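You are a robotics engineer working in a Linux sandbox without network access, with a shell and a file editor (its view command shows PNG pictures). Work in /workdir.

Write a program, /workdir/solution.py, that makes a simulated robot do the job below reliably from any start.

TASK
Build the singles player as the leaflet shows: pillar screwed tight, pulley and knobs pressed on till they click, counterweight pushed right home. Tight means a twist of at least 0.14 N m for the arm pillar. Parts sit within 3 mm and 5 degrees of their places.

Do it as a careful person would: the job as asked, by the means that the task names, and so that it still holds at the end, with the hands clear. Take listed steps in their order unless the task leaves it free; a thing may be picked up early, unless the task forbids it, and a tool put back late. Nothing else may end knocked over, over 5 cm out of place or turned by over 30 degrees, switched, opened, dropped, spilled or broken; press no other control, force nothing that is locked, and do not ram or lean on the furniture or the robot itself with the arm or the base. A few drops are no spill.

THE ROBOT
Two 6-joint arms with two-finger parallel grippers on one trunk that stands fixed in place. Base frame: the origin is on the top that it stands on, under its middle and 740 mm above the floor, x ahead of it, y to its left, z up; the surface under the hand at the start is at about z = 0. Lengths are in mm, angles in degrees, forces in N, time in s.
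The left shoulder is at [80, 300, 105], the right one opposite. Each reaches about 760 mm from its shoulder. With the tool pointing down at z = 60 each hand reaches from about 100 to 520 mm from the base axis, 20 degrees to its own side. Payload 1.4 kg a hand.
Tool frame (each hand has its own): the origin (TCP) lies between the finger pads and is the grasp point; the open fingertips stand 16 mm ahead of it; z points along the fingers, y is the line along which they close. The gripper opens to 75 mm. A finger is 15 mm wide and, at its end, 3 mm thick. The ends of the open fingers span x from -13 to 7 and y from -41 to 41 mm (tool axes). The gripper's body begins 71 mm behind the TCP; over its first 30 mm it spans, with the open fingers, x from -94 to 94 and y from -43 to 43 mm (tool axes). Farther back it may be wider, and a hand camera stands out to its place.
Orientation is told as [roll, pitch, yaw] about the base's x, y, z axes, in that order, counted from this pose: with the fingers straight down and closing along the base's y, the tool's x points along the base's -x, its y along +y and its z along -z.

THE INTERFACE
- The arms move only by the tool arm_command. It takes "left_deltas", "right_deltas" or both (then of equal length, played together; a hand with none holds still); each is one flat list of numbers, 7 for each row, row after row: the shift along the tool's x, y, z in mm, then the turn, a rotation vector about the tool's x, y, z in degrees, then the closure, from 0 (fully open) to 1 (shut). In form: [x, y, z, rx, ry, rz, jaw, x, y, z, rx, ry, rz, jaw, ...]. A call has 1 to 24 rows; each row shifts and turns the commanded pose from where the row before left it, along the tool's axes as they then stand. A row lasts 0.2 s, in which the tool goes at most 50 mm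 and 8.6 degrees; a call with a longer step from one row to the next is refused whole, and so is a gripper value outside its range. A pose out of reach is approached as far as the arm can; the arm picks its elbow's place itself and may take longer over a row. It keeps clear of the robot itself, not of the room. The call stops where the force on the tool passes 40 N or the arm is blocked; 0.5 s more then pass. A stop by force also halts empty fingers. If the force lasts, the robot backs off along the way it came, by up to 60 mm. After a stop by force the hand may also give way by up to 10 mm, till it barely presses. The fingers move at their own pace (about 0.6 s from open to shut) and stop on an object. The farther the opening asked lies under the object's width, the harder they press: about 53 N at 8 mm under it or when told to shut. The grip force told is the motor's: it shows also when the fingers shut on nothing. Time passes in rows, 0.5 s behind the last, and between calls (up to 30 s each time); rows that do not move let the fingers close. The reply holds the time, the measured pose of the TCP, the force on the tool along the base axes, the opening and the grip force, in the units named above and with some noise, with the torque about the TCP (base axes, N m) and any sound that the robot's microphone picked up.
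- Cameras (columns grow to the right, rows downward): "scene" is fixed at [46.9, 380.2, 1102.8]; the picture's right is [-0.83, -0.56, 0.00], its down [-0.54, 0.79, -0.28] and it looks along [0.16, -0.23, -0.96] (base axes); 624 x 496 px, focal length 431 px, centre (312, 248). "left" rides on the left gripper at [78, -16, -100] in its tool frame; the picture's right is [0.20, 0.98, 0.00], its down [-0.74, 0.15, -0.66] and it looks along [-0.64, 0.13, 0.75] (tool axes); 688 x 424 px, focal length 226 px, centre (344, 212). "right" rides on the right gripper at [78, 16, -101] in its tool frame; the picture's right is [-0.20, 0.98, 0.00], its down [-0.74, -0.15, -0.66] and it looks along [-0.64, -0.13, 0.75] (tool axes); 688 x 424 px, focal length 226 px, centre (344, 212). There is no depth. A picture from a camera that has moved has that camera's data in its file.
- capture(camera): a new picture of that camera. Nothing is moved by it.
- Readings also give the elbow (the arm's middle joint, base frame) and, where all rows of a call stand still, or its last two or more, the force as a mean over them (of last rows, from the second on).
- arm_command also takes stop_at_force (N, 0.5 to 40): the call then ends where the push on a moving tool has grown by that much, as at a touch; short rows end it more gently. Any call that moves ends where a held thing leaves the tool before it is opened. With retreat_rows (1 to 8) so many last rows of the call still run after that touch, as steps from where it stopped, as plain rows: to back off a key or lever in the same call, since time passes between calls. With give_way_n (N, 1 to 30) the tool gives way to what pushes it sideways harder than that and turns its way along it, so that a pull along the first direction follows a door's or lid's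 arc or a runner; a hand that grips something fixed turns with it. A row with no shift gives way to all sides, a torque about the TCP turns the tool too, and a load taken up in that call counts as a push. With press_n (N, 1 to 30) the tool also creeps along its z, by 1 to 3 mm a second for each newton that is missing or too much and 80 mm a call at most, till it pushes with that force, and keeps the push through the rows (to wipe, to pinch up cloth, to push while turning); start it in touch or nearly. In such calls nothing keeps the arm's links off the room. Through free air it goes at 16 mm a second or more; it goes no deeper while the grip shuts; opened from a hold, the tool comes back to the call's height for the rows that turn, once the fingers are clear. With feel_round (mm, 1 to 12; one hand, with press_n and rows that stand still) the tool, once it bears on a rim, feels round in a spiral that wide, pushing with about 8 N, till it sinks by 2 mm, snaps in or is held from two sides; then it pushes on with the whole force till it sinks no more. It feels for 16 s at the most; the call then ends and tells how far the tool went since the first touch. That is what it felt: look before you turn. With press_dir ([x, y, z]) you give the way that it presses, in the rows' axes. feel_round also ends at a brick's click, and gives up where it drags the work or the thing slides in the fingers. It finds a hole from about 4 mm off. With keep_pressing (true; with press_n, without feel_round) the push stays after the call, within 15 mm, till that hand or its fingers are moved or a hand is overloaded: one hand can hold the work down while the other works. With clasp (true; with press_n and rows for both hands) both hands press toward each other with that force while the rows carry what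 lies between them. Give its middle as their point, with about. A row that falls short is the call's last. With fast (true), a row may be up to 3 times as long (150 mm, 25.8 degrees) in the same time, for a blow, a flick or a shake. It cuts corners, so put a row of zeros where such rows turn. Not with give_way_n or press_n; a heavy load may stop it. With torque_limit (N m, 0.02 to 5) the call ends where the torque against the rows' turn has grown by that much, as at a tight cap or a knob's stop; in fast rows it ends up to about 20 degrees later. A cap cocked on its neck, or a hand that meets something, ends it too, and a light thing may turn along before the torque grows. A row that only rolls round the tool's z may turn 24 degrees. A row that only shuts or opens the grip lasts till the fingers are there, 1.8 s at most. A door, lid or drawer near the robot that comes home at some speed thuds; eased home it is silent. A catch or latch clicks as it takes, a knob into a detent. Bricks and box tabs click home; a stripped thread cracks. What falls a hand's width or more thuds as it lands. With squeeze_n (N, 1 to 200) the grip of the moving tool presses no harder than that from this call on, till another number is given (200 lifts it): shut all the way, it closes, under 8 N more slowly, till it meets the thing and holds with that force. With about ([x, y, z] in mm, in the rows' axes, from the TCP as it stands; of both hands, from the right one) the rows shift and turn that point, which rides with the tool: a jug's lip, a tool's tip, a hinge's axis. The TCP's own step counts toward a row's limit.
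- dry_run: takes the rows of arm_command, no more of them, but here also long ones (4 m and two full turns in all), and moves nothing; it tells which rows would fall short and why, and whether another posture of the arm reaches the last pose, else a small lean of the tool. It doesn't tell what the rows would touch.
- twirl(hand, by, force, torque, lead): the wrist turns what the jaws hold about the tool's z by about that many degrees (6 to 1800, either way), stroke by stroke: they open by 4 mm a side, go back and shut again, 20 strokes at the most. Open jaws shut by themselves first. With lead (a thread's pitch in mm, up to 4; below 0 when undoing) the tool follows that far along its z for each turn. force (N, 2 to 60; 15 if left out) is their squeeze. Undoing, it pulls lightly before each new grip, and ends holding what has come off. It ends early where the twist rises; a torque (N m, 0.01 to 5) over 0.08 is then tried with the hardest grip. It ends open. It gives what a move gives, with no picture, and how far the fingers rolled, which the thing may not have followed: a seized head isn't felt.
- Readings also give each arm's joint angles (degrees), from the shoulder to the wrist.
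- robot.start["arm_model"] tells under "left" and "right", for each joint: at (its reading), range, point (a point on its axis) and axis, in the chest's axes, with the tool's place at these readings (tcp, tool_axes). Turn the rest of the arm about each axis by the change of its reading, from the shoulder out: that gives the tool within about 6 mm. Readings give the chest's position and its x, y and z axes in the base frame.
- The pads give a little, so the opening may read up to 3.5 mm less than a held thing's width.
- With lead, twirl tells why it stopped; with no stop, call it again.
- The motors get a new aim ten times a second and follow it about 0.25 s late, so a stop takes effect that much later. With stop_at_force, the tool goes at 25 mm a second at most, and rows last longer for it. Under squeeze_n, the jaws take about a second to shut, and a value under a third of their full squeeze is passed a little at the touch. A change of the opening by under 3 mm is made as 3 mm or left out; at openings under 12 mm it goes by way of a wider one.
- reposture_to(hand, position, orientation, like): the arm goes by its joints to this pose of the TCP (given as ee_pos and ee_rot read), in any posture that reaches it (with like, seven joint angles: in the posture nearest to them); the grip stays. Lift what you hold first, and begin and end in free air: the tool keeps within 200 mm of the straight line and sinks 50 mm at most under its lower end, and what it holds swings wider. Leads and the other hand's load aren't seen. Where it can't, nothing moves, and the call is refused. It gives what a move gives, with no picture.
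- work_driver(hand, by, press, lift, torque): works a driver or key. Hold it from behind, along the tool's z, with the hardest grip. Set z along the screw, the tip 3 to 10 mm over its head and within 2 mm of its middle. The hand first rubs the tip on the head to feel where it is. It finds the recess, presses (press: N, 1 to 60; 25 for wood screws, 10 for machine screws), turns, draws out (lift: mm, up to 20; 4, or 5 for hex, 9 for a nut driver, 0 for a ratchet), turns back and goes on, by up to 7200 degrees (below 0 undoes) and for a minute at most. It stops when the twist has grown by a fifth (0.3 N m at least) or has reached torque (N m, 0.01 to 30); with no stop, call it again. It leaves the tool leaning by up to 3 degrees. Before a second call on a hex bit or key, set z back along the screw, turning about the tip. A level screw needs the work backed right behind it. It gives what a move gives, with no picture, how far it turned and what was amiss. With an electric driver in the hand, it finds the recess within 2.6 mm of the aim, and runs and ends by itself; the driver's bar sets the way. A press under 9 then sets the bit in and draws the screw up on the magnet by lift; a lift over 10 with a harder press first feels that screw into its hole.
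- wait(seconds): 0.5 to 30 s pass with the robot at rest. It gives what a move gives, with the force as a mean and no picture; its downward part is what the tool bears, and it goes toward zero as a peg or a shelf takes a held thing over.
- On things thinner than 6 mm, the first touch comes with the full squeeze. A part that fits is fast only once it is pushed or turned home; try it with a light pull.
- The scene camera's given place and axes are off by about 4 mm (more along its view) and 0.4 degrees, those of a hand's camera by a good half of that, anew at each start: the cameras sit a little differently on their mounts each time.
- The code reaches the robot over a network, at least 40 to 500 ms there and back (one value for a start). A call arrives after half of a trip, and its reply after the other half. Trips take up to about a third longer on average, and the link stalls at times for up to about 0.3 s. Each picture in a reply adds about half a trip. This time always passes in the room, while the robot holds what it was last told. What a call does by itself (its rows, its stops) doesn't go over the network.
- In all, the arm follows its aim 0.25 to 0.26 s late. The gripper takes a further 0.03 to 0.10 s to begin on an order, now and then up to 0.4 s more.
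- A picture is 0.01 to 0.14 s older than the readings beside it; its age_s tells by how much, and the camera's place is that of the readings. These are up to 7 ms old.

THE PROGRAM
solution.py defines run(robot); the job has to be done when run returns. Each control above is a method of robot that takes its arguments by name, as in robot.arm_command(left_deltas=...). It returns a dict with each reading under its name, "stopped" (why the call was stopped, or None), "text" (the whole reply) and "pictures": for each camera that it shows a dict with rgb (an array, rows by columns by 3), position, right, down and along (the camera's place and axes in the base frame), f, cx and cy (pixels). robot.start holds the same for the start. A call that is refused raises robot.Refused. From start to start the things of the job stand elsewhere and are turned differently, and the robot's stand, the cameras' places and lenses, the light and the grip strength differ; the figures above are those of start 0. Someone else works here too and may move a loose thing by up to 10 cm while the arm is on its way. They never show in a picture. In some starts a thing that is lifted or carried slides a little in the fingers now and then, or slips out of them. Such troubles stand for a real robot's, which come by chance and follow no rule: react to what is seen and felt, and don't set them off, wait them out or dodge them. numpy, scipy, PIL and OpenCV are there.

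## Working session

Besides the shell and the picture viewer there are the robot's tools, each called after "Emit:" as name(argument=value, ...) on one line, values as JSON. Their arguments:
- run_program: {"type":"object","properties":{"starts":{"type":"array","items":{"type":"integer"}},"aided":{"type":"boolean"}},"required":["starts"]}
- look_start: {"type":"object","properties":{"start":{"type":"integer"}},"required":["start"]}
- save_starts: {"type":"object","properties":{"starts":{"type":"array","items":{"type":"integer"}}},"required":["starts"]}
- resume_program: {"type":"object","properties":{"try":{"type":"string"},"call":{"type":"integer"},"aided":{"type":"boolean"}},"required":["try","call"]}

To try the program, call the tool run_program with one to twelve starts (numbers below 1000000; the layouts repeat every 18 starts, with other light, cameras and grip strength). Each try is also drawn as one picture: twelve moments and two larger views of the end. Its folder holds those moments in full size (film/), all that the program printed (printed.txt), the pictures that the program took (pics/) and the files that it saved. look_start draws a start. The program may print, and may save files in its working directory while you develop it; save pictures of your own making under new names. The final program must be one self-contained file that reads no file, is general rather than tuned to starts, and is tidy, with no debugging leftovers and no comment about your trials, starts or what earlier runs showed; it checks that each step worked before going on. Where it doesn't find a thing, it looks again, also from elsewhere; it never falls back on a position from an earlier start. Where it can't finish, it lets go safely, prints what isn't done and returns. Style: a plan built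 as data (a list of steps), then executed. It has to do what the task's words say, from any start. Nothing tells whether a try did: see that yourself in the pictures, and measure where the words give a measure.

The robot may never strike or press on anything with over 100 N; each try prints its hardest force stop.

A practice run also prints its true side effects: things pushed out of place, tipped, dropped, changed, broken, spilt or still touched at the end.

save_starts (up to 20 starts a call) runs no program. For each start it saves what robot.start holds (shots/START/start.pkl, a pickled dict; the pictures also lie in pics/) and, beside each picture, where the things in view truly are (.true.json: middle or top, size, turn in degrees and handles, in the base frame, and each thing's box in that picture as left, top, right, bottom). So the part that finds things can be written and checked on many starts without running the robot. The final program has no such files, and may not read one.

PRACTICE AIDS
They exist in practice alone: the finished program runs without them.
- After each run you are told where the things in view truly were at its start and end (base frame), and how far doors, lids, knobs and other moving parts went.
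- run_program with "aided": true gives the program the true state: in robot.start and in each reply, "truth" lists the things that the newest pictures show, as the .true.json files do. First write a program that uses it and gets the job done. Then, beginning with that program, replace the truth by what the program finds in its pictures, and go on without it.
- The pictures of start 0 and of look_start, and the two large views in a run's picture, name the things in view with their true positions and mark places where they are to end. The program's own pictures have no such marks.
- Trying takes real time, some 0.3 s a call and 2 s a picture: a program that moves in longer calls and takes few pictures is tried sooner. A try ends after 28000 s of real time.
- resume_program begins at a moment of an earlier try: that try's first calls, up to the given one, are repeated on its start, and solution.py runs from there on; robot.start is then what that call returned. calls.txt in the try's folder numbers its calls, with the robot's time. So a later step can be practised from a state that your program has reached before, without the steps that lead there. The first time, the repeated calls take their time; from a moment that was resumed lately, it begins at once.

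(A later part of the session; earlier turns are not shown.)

Emit:
run_program(starts=[234,235,236,237,238,239,240,241,242,243,244,245])

```text
start 234: the program ran to its end; ended at 1145 s after 728 calls; force stops 0; side effects: none; picture: runs/037_start234/film.png
truly, at the start (base frame, mm): walnut plinth middle [340.0, 160.0, 51.0], turned -90.0 degrees; brass bearing middle [196.0, 175.0, 11.0], turned 63.0 degrees; idler wheel middle [207.0, -134.0, 17.0], turned 159.0 degrees; spoked platter middle [418.0, 526.0, 13.0], turned 24.0 degrees; singles adapter middle [146.0, 47.0, 7.0], turned -59.0 degrees; arm rest middle [450.0, -185.0, 32.0], turned -90.0 degrees; tone arm middle [358.0, -39.0, 19.0], turned -90.0 degrees; counterweight middle [355.0, -115.0, 23.0], turned -90.0 degrees; motor pulley middle [190.0, 457.0, 8.0], turned -87.0 degrees; arm pillar middle [492.0, -108.0, 21.0], turned 32.0 degrees; speed knob middle [337.0, -229.0, 17.0], turned -25.0 degrees; blue work mat middle [355.0, 160.0, 7.0], turned -90.0 degrees; singles player leaflet middle [644.0, 170.0, 133.0], turned -90.0 degrees
truly, at the end (base frame, mm): walnut plinth middle [341.0, 160.0, 51.0], turned -90.0 degrees; brass bearing middle [346.0, 198.0, 51.0], turned -77.0 degrees; platter hub middle [346.0, 198.0, 66.0], turned -100.0 degrees; idler wheel middle [377.0, 229.0, 55.0], turned -97.0 degrees; spoked platter middle [346.0, 199.0, 71.0], turned -1.0 degrees; singles adapter middle [346.0, 199.0, 83.0], turned -14.0 degrees; arm rest middle [309.0, 60.0, 70.0], turned -89.0 degrees; tone arm middle [342.0, 55.0, 89.0], turned -89.0 degrees; counterweight middle [424.0, 60.0, 90.0], turned -89.0 degrees; motor pulley middle [395.0, 247.0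, 56.0], turned -86.0 degrees; arm pillar middle [399.0, 60.0, 75.0], turned -48.0 degrees; speed knob middle [255.0, 272.0, 56.0], turned 80.0 degrees; volume knob middle [257.0, 115.0, 56.0], turned 106.0 degrees; blue work mat middle [356.0, 160.0, 7.0], turned -90.0 degrees

start 235: the program ran to its end; ended at 2324 s after 1278 calls; force stops 1, the hardest at 108 N; side effects: none; picture: runs/037_start235/film.png
truly, at the start (base frame, mm): walnut plinth middle [360.0, 252.0, 51.0], turned 10.0 degrees; brass bearing middle [112.0, 415.0, 5.0], turned -161.0 degrees; platter hub middle [148.0, 536.0, 10.0], turned 19.0 degrees; idler wheel middle [146.0, -56.0, 9.0], turned -134.0 degrees; spoked platter middle [393.0, 615.0, 13.0], turned 178.0 degrees; singles adapter middle [236.0, -54.0, 15.0], turned 39.0 degrees; arm rest middle [450.0, -85.0, 32.0], turned -90.0 degrees; tone arm middle [358.0, 61.0, 19.0], turned -90.0 degrees; counterweight middle [355.0, -15.0, 23.0], turned -90.0 degrees; motor pulley middle [269.0, 595.0, 16.0], turned -109.0 degrees; arm pillar middle [491.0, 22.0, 21.0], turned 170.0 degrees; speed knob middle [387.0, -129.0, 17.0], turned -100.0 degrees; volume knob middle [338.0, -107.0, 17.0], turned 48.0 degrees; blue work mat middle [355.0, 260.0, 7.0], turned -90.0 degrees; singles player leaflet middle [639.0, 277.0, 133.0], turned -90.0 degrees
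truly, at the end (base frame, mm): walnut plinth middle [360.0, 252.0, 51.0], turned 10.0 degrees; platter hub middle [322.0, 250.0, 66.0], turned -60.0 degrees; idler wheel middle [286.0, 275.0, 55.0], turned -95.0 degrees; spoked platter middle [321.0, 250.0, 71.0], turned 100.0 degrees; singles adapter middle [322.0, 251.0, 83.0], turned 97.0 degrees; arm rest middle [421.0, -83.0, 14.0], turned -92.0 degrees; tone arm middle [358.0, 61.0, 19.0], turned -90.0 degrees; counterweight middle [355.0, -15.0, 23.0], turned -90.0 degrees; motor pulley middle [265.0, 291.0, 56.0], turned -173.0 degrees; arm pillar middle [449.0, 326.0, 75.0], turned 105.0 degrees; speed knob middle [387.0, -129.0, 17.0], turned -100.0 degrees; volume knob middle [338.0, -107.0, 17.0], turned 48.0 degrees; blue work mat middle [355.0, 260.0, 7.0], turned -90.0 degrees
Stopped, as no hand can take the arm rest to its seat. Not fitted: arm rest, tone arm, counterweight, volume knob, speed knob.

start 236: the program ran to its end; ended at 1083 s after 719 calls; force stops 0; side effects: none; picture: runs/037_start236/film.png
truly, at the start (base frame, mm): walnut plinth middle [290.0, -190.0, 51.0], turned -90.0 degrees; brass bearing middle [64.0, 72.0, 5.0], turned -5.0 degrees; platter hub middle [40.0, -159.0, 10.0], turned 174.0 degrees; idler wheel middle [182.0, -450.0, 17.0], turned -2.0 degrees; spoked platter middle [340.0, 103.0, 13.0], turned -54.0 degrees; singles adapter middle [-28.0, -349.0, 7.0], turned 111.0 degrees; arm rest middle [400.0, -535.0, 32.0], turned -90.0 degrees; tone arm middle [308.0, -389.0, 19.0], turned -90.0 degrees; counterweight middle [305.0, -465.0, 23.0], turned -90.0 degrees; motor pulley middle [157.0, 124.0, 16.0], turned -91.0 degrees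; arm pillar middle [451.0, -459.0, 21.0], turned -139.0 degrees; speed knob middle [359.0, -527.0, 17.0], turned -34.0 degrees; volume knob middle [269.0, -518.0, 17.0], turned 19.0 degrees
truly, at the end (base frame, mm): walnut plinth middle [290.0, -190.0, 51.0], turned -90.0 degrees; platter hub middle [295.0, -152.0, 66.0], turned 56.0 degrees; idler wheel middle [326.0, -121.0, 55.0], turned 72.0 degrees; spoked platter middle [295.0, -151.0, 71.0], turned -90.0 degrees; singles adapter middle [295.0, -152.0, 83.0], turned 159.0 degrees; arm rest middle [258.0, -290.0, 70.0], turned -90.0 degrees; tone arm middle [291.0, -295.0, 89.0], turned -90.0 degrees; counterweight middle [373.0, -290.0, 90.0], turned -90.0 degrees; arm pillar middle [348.0, -290.0, 75.0], turned -130.0 degrees; speed knob middle [204.0, -78.0, 56.0], turned 55.0 degrees; volume knob middle [206.0, -235.0, 56.0], turned 125.0 degrees; blue work mat middle [305.0, -190.0, 7.0], turned -90.0 degrees

start 237: the program ran to its end; ended at 1364 s after 941 calls; force stops 0; side effects: none; picture: runs/037_start237/film.png
truly, at the start (base frame, mm): walnut plinth middle [277.0, 135.0, 51.0], turned 167.0 degrees; brass bearing middle [141.0, 356.0, 10.0], turned -169.0 degrees; platter hub middle [216.0, 367.0, 18.0], turned -124.0 degrees; idler wheel middle [220.0, -204.0, 17.0], turned 6.0 degrees; spoked platter middle [401.0, 446.0, 13.0], turned -70.0 degrees; singles adapter middle [162.0, -80.0, 15.0], turned 154.0 degrees; arm rest middle [400.0, -235.0, 32.0], turned -90.0 degrees; tone arm middle [308.0, -89.0, 19.0], turned -90.0 degrees; counterweight middle [305.0, -165.0, 23.0], turned -90.0 degrees; motor pulley middle [138.0, 464.0, 8.0], turned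 88.0 degrees; arm pillar middle [447.0, -153.0, 21.0], turned 72.0 degrees; speed knob middle [424.0, -271.0, 17.0], turned -89.0 degrees; volume knob middle [286.0, -288.0, 17.0], turned 103.0 degrees; blue work mat middle [305.0, 110.0, 7.0], turned -90.0 degrees; singles player leaflet middle [582.0, 97.0, 133.0], turned -89.0 degrees
truly, at the end (base frame, mm): walnut plinth middle [277.0, 135.0, 51.0], turned 167.0 degrees; platter hub middle [313.0, 122.0, 66.0], turned 152.0 degrees; idler wheel middle [336.0, 85.0, 55.0], turned 143.0 degrees; spoked platter middle [313.0, 122.0, 71.0], turned -103.0 degrees; singles adapter middle [313.0, 122.0, 83.0], turned -175.0 degrees; arm rest middle [187.0, 190.0, 70.0], turned -13.0 degrees; tone arm middle [175.0, 158.0, 89.0], turned 167.0 degrees; motor pulley middle [349.0, 63.0, 56.0], turned 143.0 degrees; arm pillar middle [166.0, 102.0, 75.0], turned -163.0 degrees; speed knob middle [406.0, 193.0, 56.0], turned -11.0 degrees; blue work mat middle [305.0, 110.0, 7.0], turned -90.0 degrees

start 238: the program ran to its end; ended at 1168 s after 755 calls; force stops 0; side effects: none; picture: runs/037_start238/film.png
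truly, at the start (base frame, mm): walnut plinth middle [369.0, 141.0, 51.0], turned -84.0 degrees; brass bearing middle [99.0, 168.0, 5.0], turned 172.0 degrees; platter hub middle [148.0, 386.0, 10.0], turned 161.0 degrees; idler wheel middle [189.0, -157.0, 13.0], turned -165.0 degrees; spoked platter middle [439.0, 520.0, 13.0], turned 73.0 degrees; singles adapter middle [125.0, 28.0, 7.0], turned 151.0 degrees; arm rest middle [450.0, -185.0, 32.0], turned -90.0 degrees; tone arm middle [358.0, -39.0, 19.0], turned -90.0 degrees; counterweight middle [355.0, -115.0, 23.0], turned -90.0 degrees; motor pulley middle [271.0, 532.0, 16.0], turned -161.0 degrees; arm pillar middle [489.0, -135.0, 21.0], turned 57.0 degrees; speed knob middle [373.0, -235.0, 17.0], turned 126.0 degrees; volume knob middle [323.0, -162.0, 17.0], turned -177.0 degrees; blue work mat middle [355.0, 160.0, 7.0], turned -90.0 degrees; singles player leaflet middle [637.0, 169.0, 133.0], turned -91.0 degrees
truly, at the end (base frame, mm): walnut plinth middle [369.0, 141.0, 51.0], turned -84.0 degrees; spoked platter middle [370.0, 179.0, 71.0], turned 6.0 degrees; singles adapter middle [370.0, 179.0, 83.0], turned -158.0 degrees; arm rest middle [348.0, 38.0, 70.0], turned -84.0 degrees; tone arm middle [381.0, 38.0, 89.0], turned -84.0 degrees; counterweight middle [463.0, 50.0, 90.0], turned -84.0 degrees; arm pillar middle [438.0, 48.0, 75.0], turned -59.0 degrees; volume knob middle [291.0, 87.0, 56.0], turned -156.0 degrees; blue work mat middle [355.0, 160.0, 7.0], turned -90.0 degrees

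start 239: the program ran to its end; ended at 1112 s after 635 calls; force stops 0; side effects: none; picture: runs/037_start239/film.png
truly, at the start (base frame, mm): walnut plinth middle [314.0, -37.0, 51.0], turned -78.0 degrees; brass bearing middle [258.0, 185.0, 13.0], turned -105.0 degrees; platter hub middle [90.0, 64.0, 10.0], turned -160.0 degrees; idler wheel middle [252.0, -335.0, 17.0], turned -138.0 degrees; spoked platter middle [396.0, 292.0, 13.0], turned 88.0 degrees; singles adapter middle [216.0, -268.0, 15.0], turned -84.0 degrees; arm rest middle [450.0, -385.0, 32.0], turned -90.0 degrees; tone arm middle [358.0, -240.0, 19.0], turned -90.0 degrees; counterweight middle [355.0, -315.0, 23.0], turned -90.0 degrees; motor pulley middle [242.0, 232.0, 16.0], turned -60.0 degrees; arm pillar middle [466.0, -346.0, 21.0], turned 165.0 degrees; speed knob middle [368.0, -429.0, 17.0], turned 135.0 degrees; volume knob middle [315.0, -385.0, 17.0], turned -90.0 degrees; blue work mat middle [355.0, -40.0, 7.0], turned -90.0 degrees; singles player leaflet middle [637.0, 0.0, 133.0], turned -89.0 degrees
truly, at the end (base frame, mm): walnut plinth middle [314.0, -38.0, 51.0], turned -78.0 degrees; platter hub middle [311.0, 1.0, 66.0], turned 167.0 degrees; idler wheel middle [335.0, 37.0, 55.0], turned -36.0 degrees; spoked platter middle [310.0, 1.0, 71.0], turned 12.0 degrees; singles adapter middle [311.0, 0.0, 83.0], turned 3.0 degrees; arm rest middle [303.0, -142.0, 70.0], turned -78.0 degrees; tone arm middle [336.0, -140.0, 89.0], turned -78.0 degrees; counterweight middle [416.0, -119.0, 90.0], turned -78.0 degrees; arm pillar middle [391.0, -124.0, 75.0], turned -91.0 degrees; speed knob middle [207.0, 54.0, 56.0], turned -123.0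 degrees; volume knob middle [241.0, -99.0, 56.0], turned -34.0 degrees

start 240: the program ran to its end; ended at 1152 s after 803 calls; force stops 0; side effects: none; picture: runs/037_start240/film.png
truly, at the start (base frame, mm): walnut plinth middle [358.0, 32.0, 51.0], turned 2.0 degrees; brass bearing middle [139.0, 102.0, 5.0], turned -173.0 degrees; platter hub middle [135.0, 222.0, 10.0], turned -28.0 degrees; idler wheel middle [167.0, 30.0, 9.0], turned -127.0 degrees; spoked platter middle [387.0, 353.0, 13.0], turned 4.0 degrees; singles adapter middle [197.0, -277.0, 14.0], turned 40.0 degrees; arm rest middle [450.0, -335.0, 32.0], turned -90.0 degrees; tone arm middle [358.0, -189.0, 19.0], turned -90.0 degrees; counterweight middle [355.0, -265.0, 23.0], turned -90.0 degrees; motor pulley middle [225.0, 279.0, 16.0], turned -112.0 degrees; arm pillar middle [443.0, -240.0, 21.0], turned 109.0 degrees; speed knob middle [331.0, -379.0, 17.0], turned -132.0 degrees; volume knob middle [315.0, -335.0, 17.0], turned -90.0 degrees; blue work mat middle [355.0, 10.0, 7.0], turned -90.0 degrees; singles player leaflet middle [629.0, -11.0, 133.0], turned -91.0 degrees
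truly, at the end (base frame, mm): walnut plinth middle [358.0, 32.0, 51.0], turned 2.0 degrees; platter hub middle [320.0, 36.0, 66.0], turned 17.0 degrees; idler wheel middle [288.0, 66.0, 55.0], turned -94.0 degrees; spoked platter middle [319.0, 37.0, 71.0], turned -89.0 degrees; singles adapter middle [320.0, 36.0, 83.0], turned 14.0 degrees; arm rest middle [459.0, 4.0, 70.0], turned 1.0 degrees; tone arm middle [462.0, 37.0, 89.0], turned 1.0 degrees; counterweight middle [456.0, 119.0, 90.0], turned 1.0 degrees; arm pillar middle [456.0, 94.0, 75.0], turned 168.0 degrees; volume knob middle [406.0, -50.0, 56.0], turned -58.0 degrees

start 241: the program ran to its end; ended at 1059 s after 634 calls; force stops 0; side effects: none; picture: runs/037_start241/film.png
truly, at the start (base frame, mm): walnut plinth middle [340.0, -40.0, 51.0], turned -90.0 degrees; brass bearing middle [136.0, 135.0, 5.0], turned -17.0 degrees; platter hub middle [255.0, 320.0, 18.0], turned -99.0 degrees; idler wheel middle [193.0, -49.0, 14.0], turned 100.0 degrees; spoked platter middle [424.0, 305.0, 13.0], turned -132.0 degrees; singles adapter middle [185.0, -142.0, 11.0], turned 154.0 degrees; arm rest middle [450.0, -385.0, 32.0], turned -90.0 degrees; tone arm middle [358.0, -239.0, 19.0], turned -90.0 degrees; counterweight middle [355.0, -315.0, 23.0], turned -90.0 degrees; motor pulley middle [32.0, 132.0, 8.0], turned 15.0 degrees; arm pillar middle [496.0, -266.0, 21.0], turned -162.0 degrees; speed knob middle [354.0, -381.0, 17.0], turned -90.0 degrees; volume knob middle [315.0, -385.0, 17.0], turned -90.0 degrees; blue work mat middle [355.0, -40.0, 7.0], turned -90.0 degrees; singles player leaflet middle [626.0, -91.0, 133.0], turned -90.0 degrees
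truly, at the end (base frame, mm): walnut plinth middle [340.0, -40.0, 51.0], turned -90.0 degrees; platter hub middle [345.0, -2.0, 66.0], turned -115.0 degrees; idler wheel middle [376.0, 29.0, 55.0], turned -54.0 degrees; spoked platter middle [344.0, -2.0, 71.0], turned 180.0 degrees; singles adapter middle [345.0, -2.0, 83.0], turned -84.0 degrees; arm rest middle [308.0, -140.0, 70.0], turned -89.0 degrees; tone arm middle [341.0, -145.0, 89.0], turned -90.0 degrees; counterweight middle [423.0, -140.0, 90.0], turned -90.0 degrees; motor pulley middle [394.0, 47.0, 56.0], turned 0.0 degrees; arm pillar middle [398.0, -140.0, 75.0], turned -101.0 degrees; speed knob middle [254.0, 72.0, 56.0], turned -16.0 degrees; volume knob middle [256.0, -85.0, 56.0], turned -31.0 degrees

start 242: the program ran to its end; ended at 972 s after 654 calls; force stops 0; side effects: none; picture: runs/037_start242/film.png
truly, at the start (base frame, mm): walnut plinth middle [308.0, -224.0, 51.0], turned 84.0 degrees; brass bearing middle [98.0, 98.0, 5.0], turned 152.0 degrees; platter hub middle [68.0, -115.0, 10.0], turned -80.0 degrees; idler wheel middle [250.0, -585.0, 17.0], turned -90.0 degrees; spoked platter middle [437.0, 101.0, 13.0], turned -170.0 degrees; singles adapter middle [211.0, -520.0, 15.0], turned 134.0 degrees; arm rest middle [450.0, -585.0, 32.0], turned -90.0 degrees; tone arm middle [474.0, -290.0, 19.0], turned -174.0 degrees; counterweight middle [355.0, -515.0, 23.0], turned -90.0 degrees; motor pulley middle [211.0, 89.0, 16.0], turned 117.0 degrees; arm pillar middle [483.0, -540.0, 21.0], turned 70.0 degrees; speed knob middle [332.0, -561.0, 17.0], turned 176.0 degrees; volume knob middle [248.0, -634.0, 17.0], turned -179.0 degrees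; blue work mat middle [355.0, -240.0, 7.0], turned -90.0 degrees
truly, at the end (base frame, mm): walnut plinth middle [309.0, -224.0, 51.0], turned 84.0 degrees; brass bearing middle [300.0, -261.0, 51.0], turned 72.0 degrees; platter hub middle [300.0, -261.0, 66.0], turned -147.0 degrees; idler wheel middle [266.0, -288.0, 55.0], turned 9.0 degrees; spoked platter middle [301.0, -261.0, 71.0], turned 174.0 degrees; singles adapter middle [300.0, -261.0, 83.0], turned -171.0 degrees; arm rest middle [351.0, -127.0, 70.0], turned -96.0 degrees; tone arm middle [319.0, -118.0, 89.0], turned 85.0 degrees; counterweight middle [237.0, -116.0, 90.0], turned 85.0 degrees; speed knob middle [383.0, -344.0, 56.0], turned -145.0 degrees; volume knob middle [397.0, -188.0, 56.0], turned -95.0 degrees; blue work mat middle [356.0, -240.0, 7.0], turned -90.0 degrees

start 243: the program ran to its end; ended at 1278 s after 746 calls; force stops 0; side effects: none; picture: runs/037_start243/film.png
truly, at the start (base frame, mm): walnut plinth middle [340.0, 60.0, 51.0], turned -90.0 degrees; brass bearing middle [217.0, 247.0, 13.0], turned -176.0 degrees; platter hub middle [255.0, 328.0, 18.0], turned -90.0 degrees; idler wheel middle [111.0, -39.0, 9.0], turned -125.0 degrees; spoked platter middle [471.0, 402.0, 13.0], turned 73.0 degrees; singles adapter middle [185.0, 57.0, 11.0], turned 42.0 degrees; arm rest middle [450.0, -285.0, 32.0], turned -90.0 degrees; tone arm middle [404.0, -150.0, 19.0], turned 93.0 degrees; counterweight middle [355.0, -215.0, 23.0], turned -90.0 degrees; motor pulley middle [188.0, 414.0, 8.0], turned -9.0 degrees; arm pillar middle [470.0, -240.0, 21.0], turned 102.0 degrees; speed knob middle [429.0, -339.0, 17.0], turned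 0.0 degrees; volume knob middle [294.0, -285.0, 17.0], turned -94.0 degrees; blue work mat middle [355.0, 60.0, 7.0], turned -90.0 degrees; singles player leaflet middle [626.0, 56.0, 133.0], turned -90.0 degrees
truly, at the end (base frame, mm): walnut plinth middle [340.0, 60.0, 51.0], turned -90.0 degrees; platter hub middle [345.0, 98.0, 66.0], turned -120.0 degrees; idler wheel middle [376.0, 129.0, 55.0], turned -21.0 degrees; spoked platter middle [344.0, 99.0, 71.0], turned 90.0 degrees; singles adapter middle [345.0, 98.0, 83.0], turned 11.0 degrees; arm rest middle [308.0, -40.0, 70.0], turned -90.0 degrees; tone arm middle [341.0, -44.0, 89.0], turned -90.0 degrees; counterweight middle [423.0, -40.0, 90.0], turned -90.0 degrees; motor pulley middle [394.0, 147.0, 56.0], turned -39.0 degrees; arm pillar middle [398.0, -40.0, 75.0], turned -63.0 degrees; speed knob middle [254.0, 172.0, 56.0], turned 60.0 degrees; volume knob middle [256.0, 15.0, 56.0], turned -25.0 degrees

start 244: the program ran to its end; ended at 1030 s after 730 calls; force stops 0; side effects: none; picture: runs/037_start244/film.png
truly, at the start (base frame, mm): walnut plinth middle [306.0, 195.0, 51.0], turned -164.0 degrees; brass bearing middle [217.0, 371.0, 13.0], turned 16.0 degrees; platter hub middle [92.0, 477.0, 10.0], turned -178.0 degrees; idler wheel middle [185.0, -129.0, 13.0], turned -118.0 degrees; spoked platter middle [467.0, 504.0, 13.0], turned -105.0 degrees; singles adapter middle [245.0, -43.0, 15.0], turned 63.0 degrees; arm rest middle [450.0, -185.0, 32.0], turned -90.0 degrees; tone arm middle [418.0, -30.0, 19.0], turned -91.0 degrees; counterweight middle [355.0, -115.0, 23.0], turned -90.0 degrees; arm pillar middle [426.0, -127.0, 21.0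], turned 60.0 degrees; speed knob middle [331.0, -230.0, 17.0], turned 41.0 degrees; volume knob middle [315.0, -185.0, 17.0], turned -90.0 degrees; blue work mat middle [355.0, 160.0, 7.0], turned -90.0 degrees; singles player leaflet middle [644.0, 153.0, 133.0], turned -90.0 degrees
truly, at the end (base frame, mm): walnut plinth middle [306.0, 195.0, 51.0], turned -164.0 degrees; platter hub middle [344.0, 201.0, 66.0], turned 79.0 degrees; idler wheel middle [382.0, 179.0, 55.0], turned -131.0 degrees; spoked platter middle [345.0, 200.0, 71.0], turned -74.0 degrees; singles adapter middle [344.0, 200.0, 83.0], turned 108.0 degrees; arm rest middle [202.0, 198.0, 70.0], turned 16.0 degrees; tone arm middle [206.0, 165.0, 89.0], turned -164.0 degrees; counterweight middle [233.0, 87.0, 90.0], turned -164.0 degrees; motor pulley middle [405.0, 167.0, 56.0], turned 89.0 degrees; arm pillar middle [226.0, 111.0, 75.0], turned -13.0 degrees; speed knob middle [390.0, 309.0, 56.0], turned 58.0 degrees; volume knob middle [240.0, 263.0, 56.0], turned 16.0 degrees; blue work mat middle [355.0, 160.0, 7.0], turned -90.0 degrees

start 245: the program ran to its end; ended at 1053 s after 787 calls; force stops 0; side effects: none; picture: runs/037_start245/film.png
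truly, at the start (base frame, mm): walnut plinth middle [344.0, -262.0, 51.0], turned 169.0 degrees; brass bearing middle [68.0, -163.0, 5.0], turned 46.0 degrees; platter hub middle [260.0, 70.0, 18.0], turned -91.0 degrees; idler wheel middle [92.0, -507.0, 9.0], turned 12.0 degrees; spoked platter middle [424.0, 109.0, 13.0], turned 100.0 degrees; singles adapter middle [246.0, -558.0, 15.0], turned 66.0 degrees; arm rest middle [452.0, -570.0, 32.0], turned -90.0 degrees; tone arm middle [361.0, -424.0, 19.0], turned -90.0 degrees; counterweight middle [358.0, -499.0, 23.0], turned -90.0 degrees; motor pulley middle [210.0, 79.0, 16.0], turned 103.0 degrees; arm pillar middle [420.0, -485.0, 21.0], turned -73.0 degrees; speed knob middle [395.0, -623.0, 17.0], turned 48.0 degrees; volume knob middle [317.0, -569.0, 17.0], turned -90.0 degrees; blue work mat middle [360.0, -224.0, 7.0], turned -90.0 degrees
truly, at the end (base frame, mm): walnut plinth middle [344.0, -262.0, 51.0], turned 169.0 degrees; platter hub middle [381.0, -274.0, 66.0], turned -145.0 degrees; idler wheel middle [406.0, -310.0, 55.0], turned 60.0 degrees; spoked platter middle [381.0, -274.0, 71.0], turned 78.0 degrees; singles adapter middle [381.0, -273.0, 83.0], turned 114.0 degrees; arm rest middle [252.0, -211.0, 70.0], turned -10.0 degrees; tone arm middle [242.0, -243.0, 89.0], turned 169.0 degrees; counterweight middle [231.0, -325.0, 90.0], turned 169.0 degrees; arm pillar middle [235.0, -300.0, 75.0], turned -130.0 degrees; speed knob middle [470.0, -198.0, 56.0], turned 114.0 degrees; volume knob middle [316.0, -171.0, 56.0], turned -26.0 degrees; blue work mat middle [360.0, -224.0, 7.0], turned -90.0 degrees
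```

```bash
cd /workdir && ls runs/037_start235 runs/037_start235/film | head -40; ls runs/037_start235/pics | wc -l; cat runs/037_start235/printed.txt; wc -l runs/037_start235/calls.txt; grep -n -i -E "force|stop" runs/037_start235/calls.txt | head -5 | cut -c1-300
```

```text
runs/037_start235:
calls.txt
film
film.png
pics
printed.txt
solution.py

runs/037_start235/film:
00_0s.png
01_48s.png
02_102s.png
03_189s.png
04_331s.png
05_506s.png
06_822s.png
07_1020s.png
08_1260s.png
09_1554s.png
10_1914s.png
11_2324s.png
438
Stopped, as no hand can take the arm rest to its seat. Not fitted: arm rest, tone arm, counterweight, volume knob, speed knob.
1278 runs/037_start235/calls.txt
```

View /workdir/runs/037_start235/film.png

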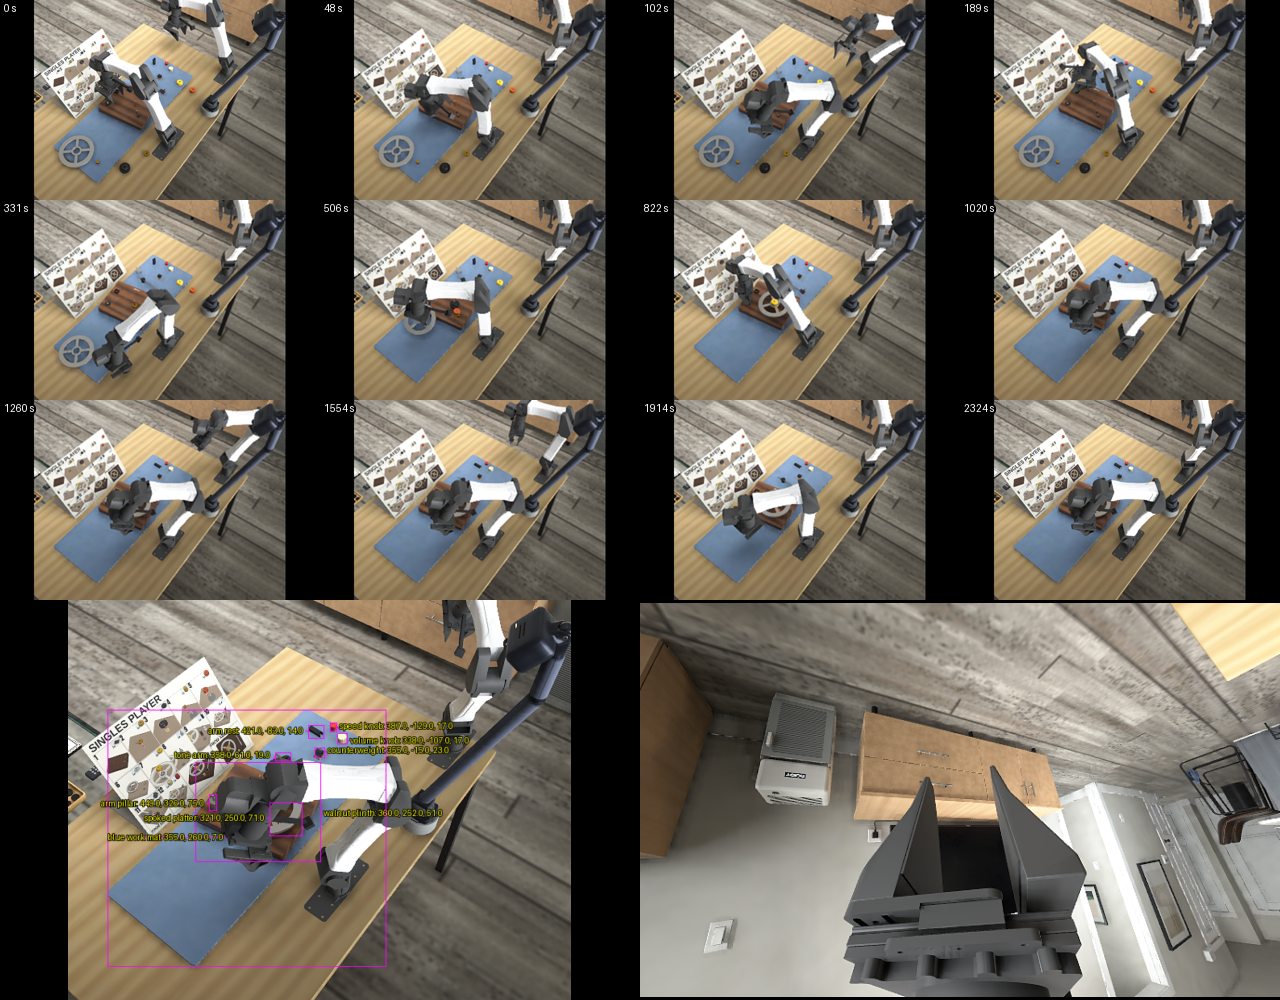

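```bash
cd /workdir && head -5 runs/037_start235/calls.txt | cut -c1-250; awk '{print}' runs/037_start235/calls.txt | cut -c1-170 | awk 'NR>=520 && NR<=700' | head -190
```

```text
1 4.5 s arm_command
2 9.1 s arm_command
3 11.5 s arm_command
4 11.8 s capture
5 14.5 s arm_command
520 959.7 s arm_command
521 960.8 s arm_command
522 961.0 s capture
523 961.6 s dry_run
524 967.2 s arm_command
525 968.3 s arm_command
526 968.6 s dry_run
527 974.3 s arm_command
528 975.9 s arm_command
529 976.2 s capture
530 976.8 s dry_run
531 980.5 s arm_command
532 980.7 s capture
533 981.3 s dry_run
534 986.5 s arm_command
535 986.8 s capture
536 988.8 s dry_run
537 994.3 s arm_command
538 997.8 s arm_command
539 998.0 s dry_run
540 998.5 s dry_run
541 998.8 s dry_run
542 999.1 s dry_run
543 999.5 s dry_run
544 999.9 s dry_run
545 1000.2 s dry_run
546 1000.5 s dry_run
547 1000.9 s dry_run
548 1001.2 s dry_run
549 1001.6 s dry_run
550 1001.9 s dry_run
551 1002.7 s dry_run
552 1003.1 s dry_run
553 1003.5 s dry_run
554 1003.9 s dry_run
555 1004.2 s dry_run
556 1004.6 s dry_run
557 1005.3 s dry_run
558 1005.6 s dry_run
559 1005.9 s dry_run
560 1006.2 s dry_run
561 1006.7 s dry_run
562 1007.1 s dry_run
563 1007.4 s dry_run
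564 1007.7 s dry_run
565 1008.5 s dry_run
566 1008.8 s dry_run
567 1009.1 s dry_run
568 1009.4 s dry_run
569 1009.7 s dry_run
570 1010.1 s dry_run
571 1010.4 s dry_run
572 1010.7 s dry_run
573 1011.1 s dry_run
574 1011.4 s dry_run
575 1011.6 s dry_run
576 1012.0 s dry_run
577 1012.4 s dry_run
578 1012.7 s dry_run
579 1013.0 s dry_run
580 1013.3 s dry_run
581 1013.7 s dry_run
582 1014.1 s dry_run
583 1014.5 s dry_run
584 1014.8 s dry_run
585 1015.1 s dry_run
586 1015.5 s dry_run
587 1016.7 s arm_command
588 1019.5 s dry_run
589 1024.2 s arm_command
590 1024.5 s capture
591 1025.1 s dry_run
592 1030.7 s arm_command
593 1034.7 s arm_command
594 1035.0 s capture
595 1035.6 s dry_run
596 1038.3 s arm_command
597 1038.6 s capture
598 1039.2 s dry_run
599 1042.4 s arm_command
600 1042.7 s capture
601 1043.3 s dry_run
602 1049.0 s arm_command
603 1053.3 s arm_command
604 1053.6 s capture
605 1054.2 s dry_run
606 1059.8 s arm_command
607 1064.0 s arm_command
608 1064.3 s capture
609 1064.9 s dry_run
610 1070.5 s arm_command
611 1074.9 s arm_command
612 1075.2 s capture
613 1075.8 s dry_run
614 1081.4 s arm_command
615 1083.3 s arm_command
616 1083.6 s capture
617 1084.2 s dry_run
618 1089.9 s arm_command
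619 1094.9 s arm_command
620 1095.2 s capture
621 1095.9 s dry_run
622 1101.5 s arm_command
623 1105.9 s arm_command
624 1106.2 s capture
625 1106.8 s dry_run
626 1112.5 s arm_command
627 1117.0 s arm_command
628 1117.3 s capture
629 1117.9 s dry_run
630 1123.5 s arm_command
631 1127.1 s arm_command
632 1127.4 s dry_run
633 1132.4 s arm_command
634 1132.8 s capture
635 1133.4 s dry_run
636 1138.3 s arm_command
637 1138.5 s capture
638 1139.2 s dry_run
639 1144.8 s arm_command
640 1148.4 s arm_command
641 1148.7 s capture
642 1159.5 s dry_run
643 1165.1 s arm_command
644 1168.8 s arm_command
645 1169.2 s dry_run
646 1173.0 s arm_command
647 1173.3 s capture
648 1173.9 s dry_run
649 1177.1 s arm_command
650 1177.4 s capture
651 1178.0 s dry_run
652 1183.6 s arm_command
653 1188.8 s arm_command
654 1189.1 s capture
655 1189.7 s dry_run
656 1195.2 s arm_command
657 1197.1 s arm_command
658 1197.4 s capture
659 1198.0 s dry_run
660 1203.6 s arm_command
661 1204.8 s arm_command
662 1205.2 s capture
663 1205.7 s dry_run
664 1211.3 s arm_command
665 1215.5 s arm_command
666 1215.9 s capture
667 1216.5 s dry_run
668 1219.3 s arm_command
669 1219.7 s capture
670 1220.2 s dry_run
671 1225.0 s arm_command
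672 1225.3 s capture
673 1225.9 s dry_run
674 1231.5 s arm_command
675 1235.9 s arm_command
676 1236.1 s capture
677 1236.8 s dry_run
678 1242.0 s arm_command
679 1242.3 s dry_run
680 1246.1 s arm_command
681 1246.4 s capture
682 1247.0 s dry_run
683 1250.2 s arm_command
684 1250.5 s capture
685 1251.0 s dry_run
686 1254.5 s arm_command
687 1254.8 s capture
688 1255.4 s dry_run
689 1259.9 s arm_command
690 1260.2 s capture
691 1260.8 s dry_run
692 1264.7 s arm_command
693 1265.0 s capture
694 1276.2 s dry_run
695 1281.9 s arm_command
696 1285.1 s arm_command
697 1285.5 s dry_run
698 1285.8 s dry_run
699 1286.2 s dry_run
700 1286.5 s dry_run
```

```bash
cd /workdir && cat src/d_arm.py
```

```text
# ---------------------------------------------------------------- the arms

LOW = np.array([-148., -88, 27, -88, 2, -118])
HIGH = np.array([173., 118, 175, 88, 178, 118])
STRETCHED = 38.     # with the elbow straighter than this, the hand is hard to place
PLAY = np.array([.28, .7, .52, .4, .39, .38])      # how far friction lets each joint trail its command
STIFFNESS = np.array([80., 80, 80, 10, 10, 10])    # of the joints, in N m a radian
# How an arm differs from its readings: joint offsets, the sag of three joints, the shift and tilt of its foot.
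USUAL_ERRORS = np.array([0, 0, .2, 0, 0, 0, .43, .13, .45, 0, 0, 0, -.1, -.7])
ERROR_SPREAD = np.array([1, 1, 1, 4, 3, 3, .2, .25, .3, 15, 10, 5, .5, .6])
PARKED = np.array([-50., -25, 100, 75, 90, 0])
FLEX = .2           # mm a newton that the arm bends without its readings telling
OPEN = 75.
LEEWAY = 10.        # how much nearer than their rough shapes tell the robot may let a hand come to its own arm
GRIPPER = shift(-44, 0, -166.3) @ ry(180)

# A finger, as from its inner face: a tapering blade, and a heel that flares out behind it.
BLADE = np.array([(x, y, z) for x, thickness, z in ((7.5, 3, 15.5), (-5, 3, 15.5), (-26, 5, -3), (-53, 15, -33),
                                                    (-53, 25, -65), (8, 25, -65), (8, 25, -55)) for y in (0, thickness)])
HEEL = np.array([(x, y, z) for x, thickness, z in ((-53, 15, -33), (-94, 21, -51), (-94, 21, -65), (-53, 25, -65))
                 for y in (0, thickness)])
FINGERS = [(Solid(shape * (1, side, 1)), side) for shape in (BLADE, HEEL) for side in (1, -1)]
HAND = [Box((-94, -50, -105), (10, 50, -64), step=50), Box((-82, -38, -205), (-6, 38, -105), step=50)]
CAMERA_BODY = np.array([(x, y, z) for x in (62, 94) for y in (-33, 1) for z in (-84, -120)]
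                       + [(0, y, z) for y in (-10, 10) for z in (-118, -145)])
LINKS = [rod(50, -105, 45), Box((-36, -40, 30), (36, 40, 300), step=50),
         Solid([(x, y, z) for y in (-42, 42) for x, z in ((-38, -36), (-38, 96), (40, -36), (280, 25), (280, 96))]),
         Solid([(x, y, z) for y in (-42, 42)
                for x, z in ((-40, -105), (-40, 30), (40, 30), (90, -36), (90, -110))])]

# Edges of the left gripper's two fingers that its camera sees, as from the finger's inner face.
FINGER_EDGES = {-1: [((6.8, -2.1, 14.7), (6, -7.1, -11.2)), ((6, -7.1, -11.2), (7.2, -24.5, -55.5)),
                     ((7.8, -24.7, -62.3), (8, -4.8, -62.3)), ((-3.1, .9, 13.6), (-21.1, .7, -10.3)),
                     ((-21.1, .7, -10.3), (-40.3, .7, -52.6))],
                1: [((6.7, 2.5, 14.7), (5.9, 7.7, -10)), ((5.9, 7.7, -10), (7.3, 23.4, -53.3)),
                    ((6.6, -.7, 14.1), (7.4, 2.6, -54.2)), ((-18.7, .5, .6), (-43.1, .5, -33.8)),
                    ((7.8, -29.9, -64.2), (7.8, 22.1, -64.1))]}


class Wires(Solid):
    """Lines that show in a picture but screen nothing."""

    def hides(self, eye, points, grow=0.):
        return np.zeros(len(points), bool)


def fingers(width):
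    return [finger.moved(shift(y=side * width / 2)) for finger, side in FINGERS]


def read_pose(position, orientation):
    return shift(*position) @ rz(orientation[2]) @ ry(orientation[1]) @ rx(orientation[0]) @ ry(180)


class Arm:
    """One arm: its kinematics as read and as calibrated, and moves that allow for its soft joints."""

    def __init__(self, robot, name, sounds):
        self.robot, self.name, self.side = robot, name, 1 if name == 'left' else -1
        self.camera, self.camera_body = Camera(robot, name), Solid(CAMERA_BODY * (1, self.side, 1))
        self.foot, self.errors = np.array([60., 300 * self.side]), USUAL_ERRORS
        self.droop = np.zeros(6)        # the middle of each joint's play
        self.strain = np.zeros(6)       # how far the command leads each joint for the sake of a push
        self.jaw, self.sounds = OPEN, sounds
        self.take(robot.start)
        self.aim, self.home = self.frames(self.q)[-1], self.q
        self.rated_mount = self.mount = inv(self.aim) @ camera_pose(robot.start['pictures'][name])

    # Kinematics

    def frames(self, q):
        """The links' poses and the tool's, going by the readings alone."""
        foot = shift(*self.foot, 105) @ rz(-self.side * q[0])
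        upper = foot @ shift(20) @ ry(q[1])
        fore = upper @ shift(z=264) @ ry(q[2] - 90)
        wrist = fore @ shift(245, 0, 60) @ ry(q[3] - 90)
        tool = wrist @ shift(z=-74) @ rx(self.side * (q[4] - 90)) @ rz(self.side * q[5]) @ GRIPPER
        return foot, upper, fore, wrist, tool

    def joints(self, T):
        """The inverse of frames; beyond the arm's length the elbow is straight."""
        T = T @ inv(GRIPPER)
        wrist = T[:3, 3] - (*self.foot, 105)
        azimuth = heading(wrist)
        M = rz(-azimuth) @ T
        pitch = np.arctan2(M[0, 2], M[2, 2])
        angles = self.elbow(norm(wrist[:2]) - 20 + 74 * np.sin(pitch), wrist[2] + 74 * np.cos(pitch))
        return np.array([-self.side * azimuth, *angles, np.degrees(pitch) - sum(angles) + 180,
                         90 - self.side * np.degrees(np.arcsin(M[1, 2])), self.side * heading(M[1, 1::-1])])

    @staticmethod
    def elbow(out, up):
        """The shoulder's and the elbow's angle that put the forearm's end there."""
        fore = np.hypot(245, 60)
        cosine = np.clip((out ** 2 + up ** 2 - 264 ** 2 - fore ** 2) / (2 * 264 * fore), -1, 1)
        bend = np.arccos(cosine)
        return np.degrees([np.arctan2(out, up) - np.arctan2(fore * np.sin(bend), 264 + fore * cosine),
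                           bend + np.arctan2(60, 245)])

    def offsets(self, q, errors):
        """How far the joints truly stand from their readings."""
        upper, fore, hand = np.radians(np.cumsum(q[1:4]) - (0, 90, 180))
        wrist = -1.04 * np.sin(hand)
        elbow = .1 * wrist + .44 * np.cos(fore) + .11 * np.sin(fore)
        return errors[:6] + np.r_[0, errors[6:9] * (elbow + .8 * np.sin(upper), elbow, wrist), 0, 0]

    def footing(self, errors):
        return shift(*self.foot) @ twist(np.r_[errors[9:], 0]) @ shift(*-self.foot)

    def tool(self, q=None, errors=None):
        """Where the tool truly is."""
        q, errors = self.q if q is None else q, self.errors if errors is None else errors
        return self.footing(errors) @ self.frames(q + self.offsets(q, errors))[-1]

    def solve(self, T, spare=1.5):
        """The readings at which the tool truly is at T, or None if that is too near a joint's limit."""
        true = self.joints(inv(self.footing(self.errors)) @ T)
        q = true - self.offsets(true - self.errors[:6], self.errors)
        return q if (q > LOW + spare).all() and (q < HIGH - spare).all() else None

    def body(self, q=None, width=None):
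        """The solids of the hand, and those of the links."""
        q = self.q if q is None else q
        *links, tool = self.footing(self.errors) @ self.frames(q + self.offsets(q, self.errors))
        hand = placed([*fingers(self.width if width is None else width), *HAND, self.camera_body], tool)
        return hand, [link.moved(T) for link, T in zip(LINKS, links)]

    # Commands

    def take(self, reply):
        self.q = self.joints(read_pose(reply[self.name + '_ee_pos'], reply[self.name + '_ee_rot']))
        self.width, self.stopped, self.text = reply[self.name + '_width'], reply['stopped'], reply['text']
        self.sounds += re.findall('snap|click|pop', ''.join(re.findall('heard:.*', self.text)))

    def resign(self):
        """Gives up the commanded pose for the one that was reached, as the robot does after a stop."""
        self.aim, self.strain = self.frames(self.q)[-1], np.zeros(6)

    def send(self, aims, **options):
        """Commands these poses of the tool, in the readings' terms, one a row."""
        rows = []
        for aim in aims:
            step = untwist(inv(self.aim) @ aim)
            for left in range(int(max(norm(step[:3]) / 49, norm(step[3:]) / 8.4)) + 1, 0, -1):
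                step = untwist(inv(self.aim) @ aim) / left
                rows.append([*step, 1 - self.jaw / OPEN])
                self.aim = self.aim @ twist(step)
        for i in range(0, len(rows), 24):
            self.take(self.robot.arm_command(**{self.name + '_deltas': np.ravel(rows[i:i + 24]).tolist()}, **options))
            if self.stopped or 'out of reach' in self.text:
                self.resign() if self.stopped else self.recentre()
                return False
        return True

    def allows(self, path, last):
        """Whether the robot, which keeps well clear of itself, would go through the path's last postures."""
        picks = np.unique(np.linspace(0, len(path) - 1, 20).round().astype(int))
        aims = [self.aim, *(self.frames(path[i])[-1] for i in picks)]
        rows = [[*untwist(inv(a) @ b), 1 - self.jaw / OPEN] for a, b in zip(aims, aims[1:])]
        try:
            text = self.robot.dry_run(**{self.name + '_deltas': np.ravel(rows).tolist()})['text']
        except self.robot.Refused:
            return True
        short = re.search(r'short: row ([\d, ]+)', text)
        return not short or picks[int(re.findall(r'\d+', short[1])[-1]) - 1] < len(path) - last

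    def cramped(self, q):
        """Whether the hand comes near the arm's own foot or the mast."""
        hand, links = self.body(q, OPEN)
        return Obstacles(links[:2] + MAST).room(hand, 36, 36) < 36

    def drive(self, path, strain=None, **options):
        """Takes the joints along a path, leading each by its play and, in touch, by the strain that it is to bear."""
        lead, at = np.clip(self.joints(self.aim) - self.q + self.droop - self.strain, -PLAY, PLAY) - self.droop, self.q
        self.strain = np.zeros(6) if strain is None else strain
        way, run, aims = np.zeros(6), np.zeros(6), []
        for q in path:
            moving = abs(q - at) > .04
            now = np.where(moving, np.sign(q - at), way)
            run = np.where(now == way, run, 0) + moving * abs(q - at)
            lead = np.where(moving, now * PLAY - self.droop, lead)
            way, at = now, np.where(moving, q, at)
            aims.append(self.frames(np.clip(at + lead + self.strain, LOW + .2, HIGH - .2))[-1])
        done = self.send(aims, **options)
        if done and strain is None:
            self.droop += .4 * (run > .8) * (self.q - self.joints(self.aim) + way * PLAY - self.droop)
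        return done

    def nudge(self, goal):
        """A small correction, made with the joints that can make it most exactly."""
        now = self.tool()
        lead = self.joints(self.aim) - self.q + self.droop
        J = np.array([untwist(inv(now) @ self.tool(self.q + row)) for row in np.eye(6)]).T
        scale = np.array([1, 1, 1, .6, .6, .8])
        J, miss = J * scale[:, None], untwist(inv(now) @ goal) * scale
        best = None
        for used in itertools.product((0, 1), repeat=6):
            A = J * used
            change = np.linalg.solve(A.T @ A + .3 * np.eye(6), A.T @ miss)
            doubt = np.where(lead * np.sign(change) > .3 * PLAY, .1, .2)
            cost = np.square(miss - A @ change).sum() + np.square(A * doubt).sum()
            if best is None or cost < best[0]:
                best = cost, change
        way = np.sign(best[1])
        lead = np.where(way == 0, np.clip(lead, -.5 * PLAY, .5 * PLAY), way * np.maximum(lead * way, .65 * PLAY))
        if not self.send([self.frames(np.clip(self.q + best[1] + lead - self.droop, LOW + .2, HIGH - .2))[-1]]):
            raise Trouble(f'the {self.name} arm was stopped')

    def straight(self, goal, start=None, step=20.):
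        """The joints' path for a straight move, or None if it leaves the arm's reach."""
        start = self.tool() if start is None else start
        v, swing = untwist(inv(start) @ goal), abs(self.joints(goal) - self.joints(start)).max()
        n = int(max(norm(v[:3]) / step, norm(v[3:]) / 5, swing / 3.5)) + 1
        path = [self.solve(start @ twist(v * t), .3) for t in np.r_[np.arange(1, n) / n, 1 - .2 / n, 1]]
        return None if any(q is None for q in path) else path

    def strain_for(self, force, q):
        """How far the command must lead each joint for the tool to push with that force."""
        levers = np.array([self.tool(q + row)[:3, 3] for row in np.eye(6)]) - self.tool(q)[:3, 3]
        return np.degrees(np.degrees(levers / 1000) @ force / STIFFNESS)

    def glide(self, goal, step=20., force=None):
        """Moves the tool straight to the goal, pushing there with the force if one is given."""
        path = self.straight(goal, step=step)
        if path is None:
            raise Trouble(f'the {self.name} arm cannot reach there')
        if not self.drive(path, None if force is None else self.strain_for(force, self.q)) and force is None:
            raise Trouble(f'the {self.name} arm was stopped')

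    def settle(self, goal, within):
        """Corrects the tool's pose in free air till it is within so many mm of the goal."""
        for _ in range(5):
            miss = untwist(inv(goal) @ self.tool())
            if norm(miss[:3]) < within and norm(miss[3:]) < 1.2:
                break
            self.nudge(goal)

    def off_line(self, goal, way):
        """How far the tool is beside the line that leads along `way` to the goal."""
        return norm(np.cross((self.tool() - goal)[:3, 3], way))

    def creep(self, goal, way, until):
        """Steps along `way`, closely on the line to the goal, till that is `until` mm off. Tells if it got there."""
        stalls, was = 0, np.inf
        for _ in range(18):
            miss = (goal - self.tool())[:3, 3]
            short = miss @ way
            if short < until + .6:
                return True
            stalls, was = stalls + 1 if was - short < .3 else 0, short
            free = short > until + 4.5      # so far off, it is friction that holds the arm and not a touch
            if stalls > (4 if free else 2):
                break
            stride = (1.7 if norm(miss - short * way) < .8 else .7) + .8 * stalls * free
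            self.nudge(shift(*way * (stride - short)) @ goal)
        return False

    def push(self, goal, way, most, beyond=1.5):
        """Goes on along `way` till it is past the goal, hears a snap or pushes with `most`.

        The tool keeps the goal's orientation but follows whatever guides it sideways. Gives how far it stays short.
        """
        force, was, heard = 0., None, len(self.sounds)
        for _ in range(25):
            at = self.tool()[:3, 3]
            short = (goal[:3, 3] - at) @ way + FLEX * force
            if was is not None:
                force = max(0., force + .7 * (stride - was + short))
                if short < -beyond or force > most or self.stopped or self.sounds[heard:]:
                    break
            stride, was = np.clip(short + 3, 5, 5 if was is None else 9), short
            self.glide(shift(*at + stride * way - goal[:3, 3]) @ goal, 4, force * way)
        return short

    def ease(self):
        """Ends a push where the tool stands."""
        self.drive([self.q] * 2, np.zeros(6))

    def recentre(self):
        """Makes the present pose the commanded one, after a call that has moved the command by itself."""
        roll, pitch, yaw = Rotation.from_matrix((self.frames(self.q)[-1] @ ry(180))[:3, :3]).as_euler('xyz', degrees=True)
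        self.resign()
        self.take(self.robot.reposture_to(hand=self.name, position=self.aim[:3, 3].tolist(), orientation=[roll, pitch, yaw]))

    def grip(self, width, **options):
        self.jaw = float(np.clip(width, 0, OPEN))
        self.send([self.aim], **options)

    # The hand's camera

    def look(self, beside):
        """Takes a picture; if the arm has stirred since it was last read, it waits and takes another."""
        for _ in range(4):
            view = self.camera.capture()
            if norm(view.eye - (self.frames(self.q)[-1] @ self.rated_mount)[:3, 3]) < 3:
                break
            self.take(self.robot.wait(seconds=.5))
        view.arm, view.q, view.width, view.beside = self, self.q, self.width, beside
        self.aim_view(view)
        return view

    def aim_view(self, view):
        hand, links = self.body(view.q, view.width)
        view.T, view.screens = self.tool(view.q) @ self.mount, hand[:-1] + links[:2] + view.beside

    def find_mount(self, views):
        """Measures how the camera sits on the hand, from the open fingers in its pictures."""
        lines = [(np.array(line) + (0, side * OPEN / 2, 0)) * (1, self.side, 1)
                 for side, edges in FINGER_EDGES.items() for line in edges]
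        views = [copy.copy(view) for view in views]
        for view in views:
            view.T, view.screens = self.rated_mount, []
        wires = [Wires(np.vstack(lines), lines=lines, step=2.5)]
        fits = [fit(views, wires, shift(x, y), (2.5, 2.5, 2.5, .2, .2, .2), self.rated_mount, FINE)
                for x in (-2.5, 2.5) for y in (-2, 2)]
        self.mount = inv(max(fits, key=SUPPORT).pose) @ self.rated_mount
```

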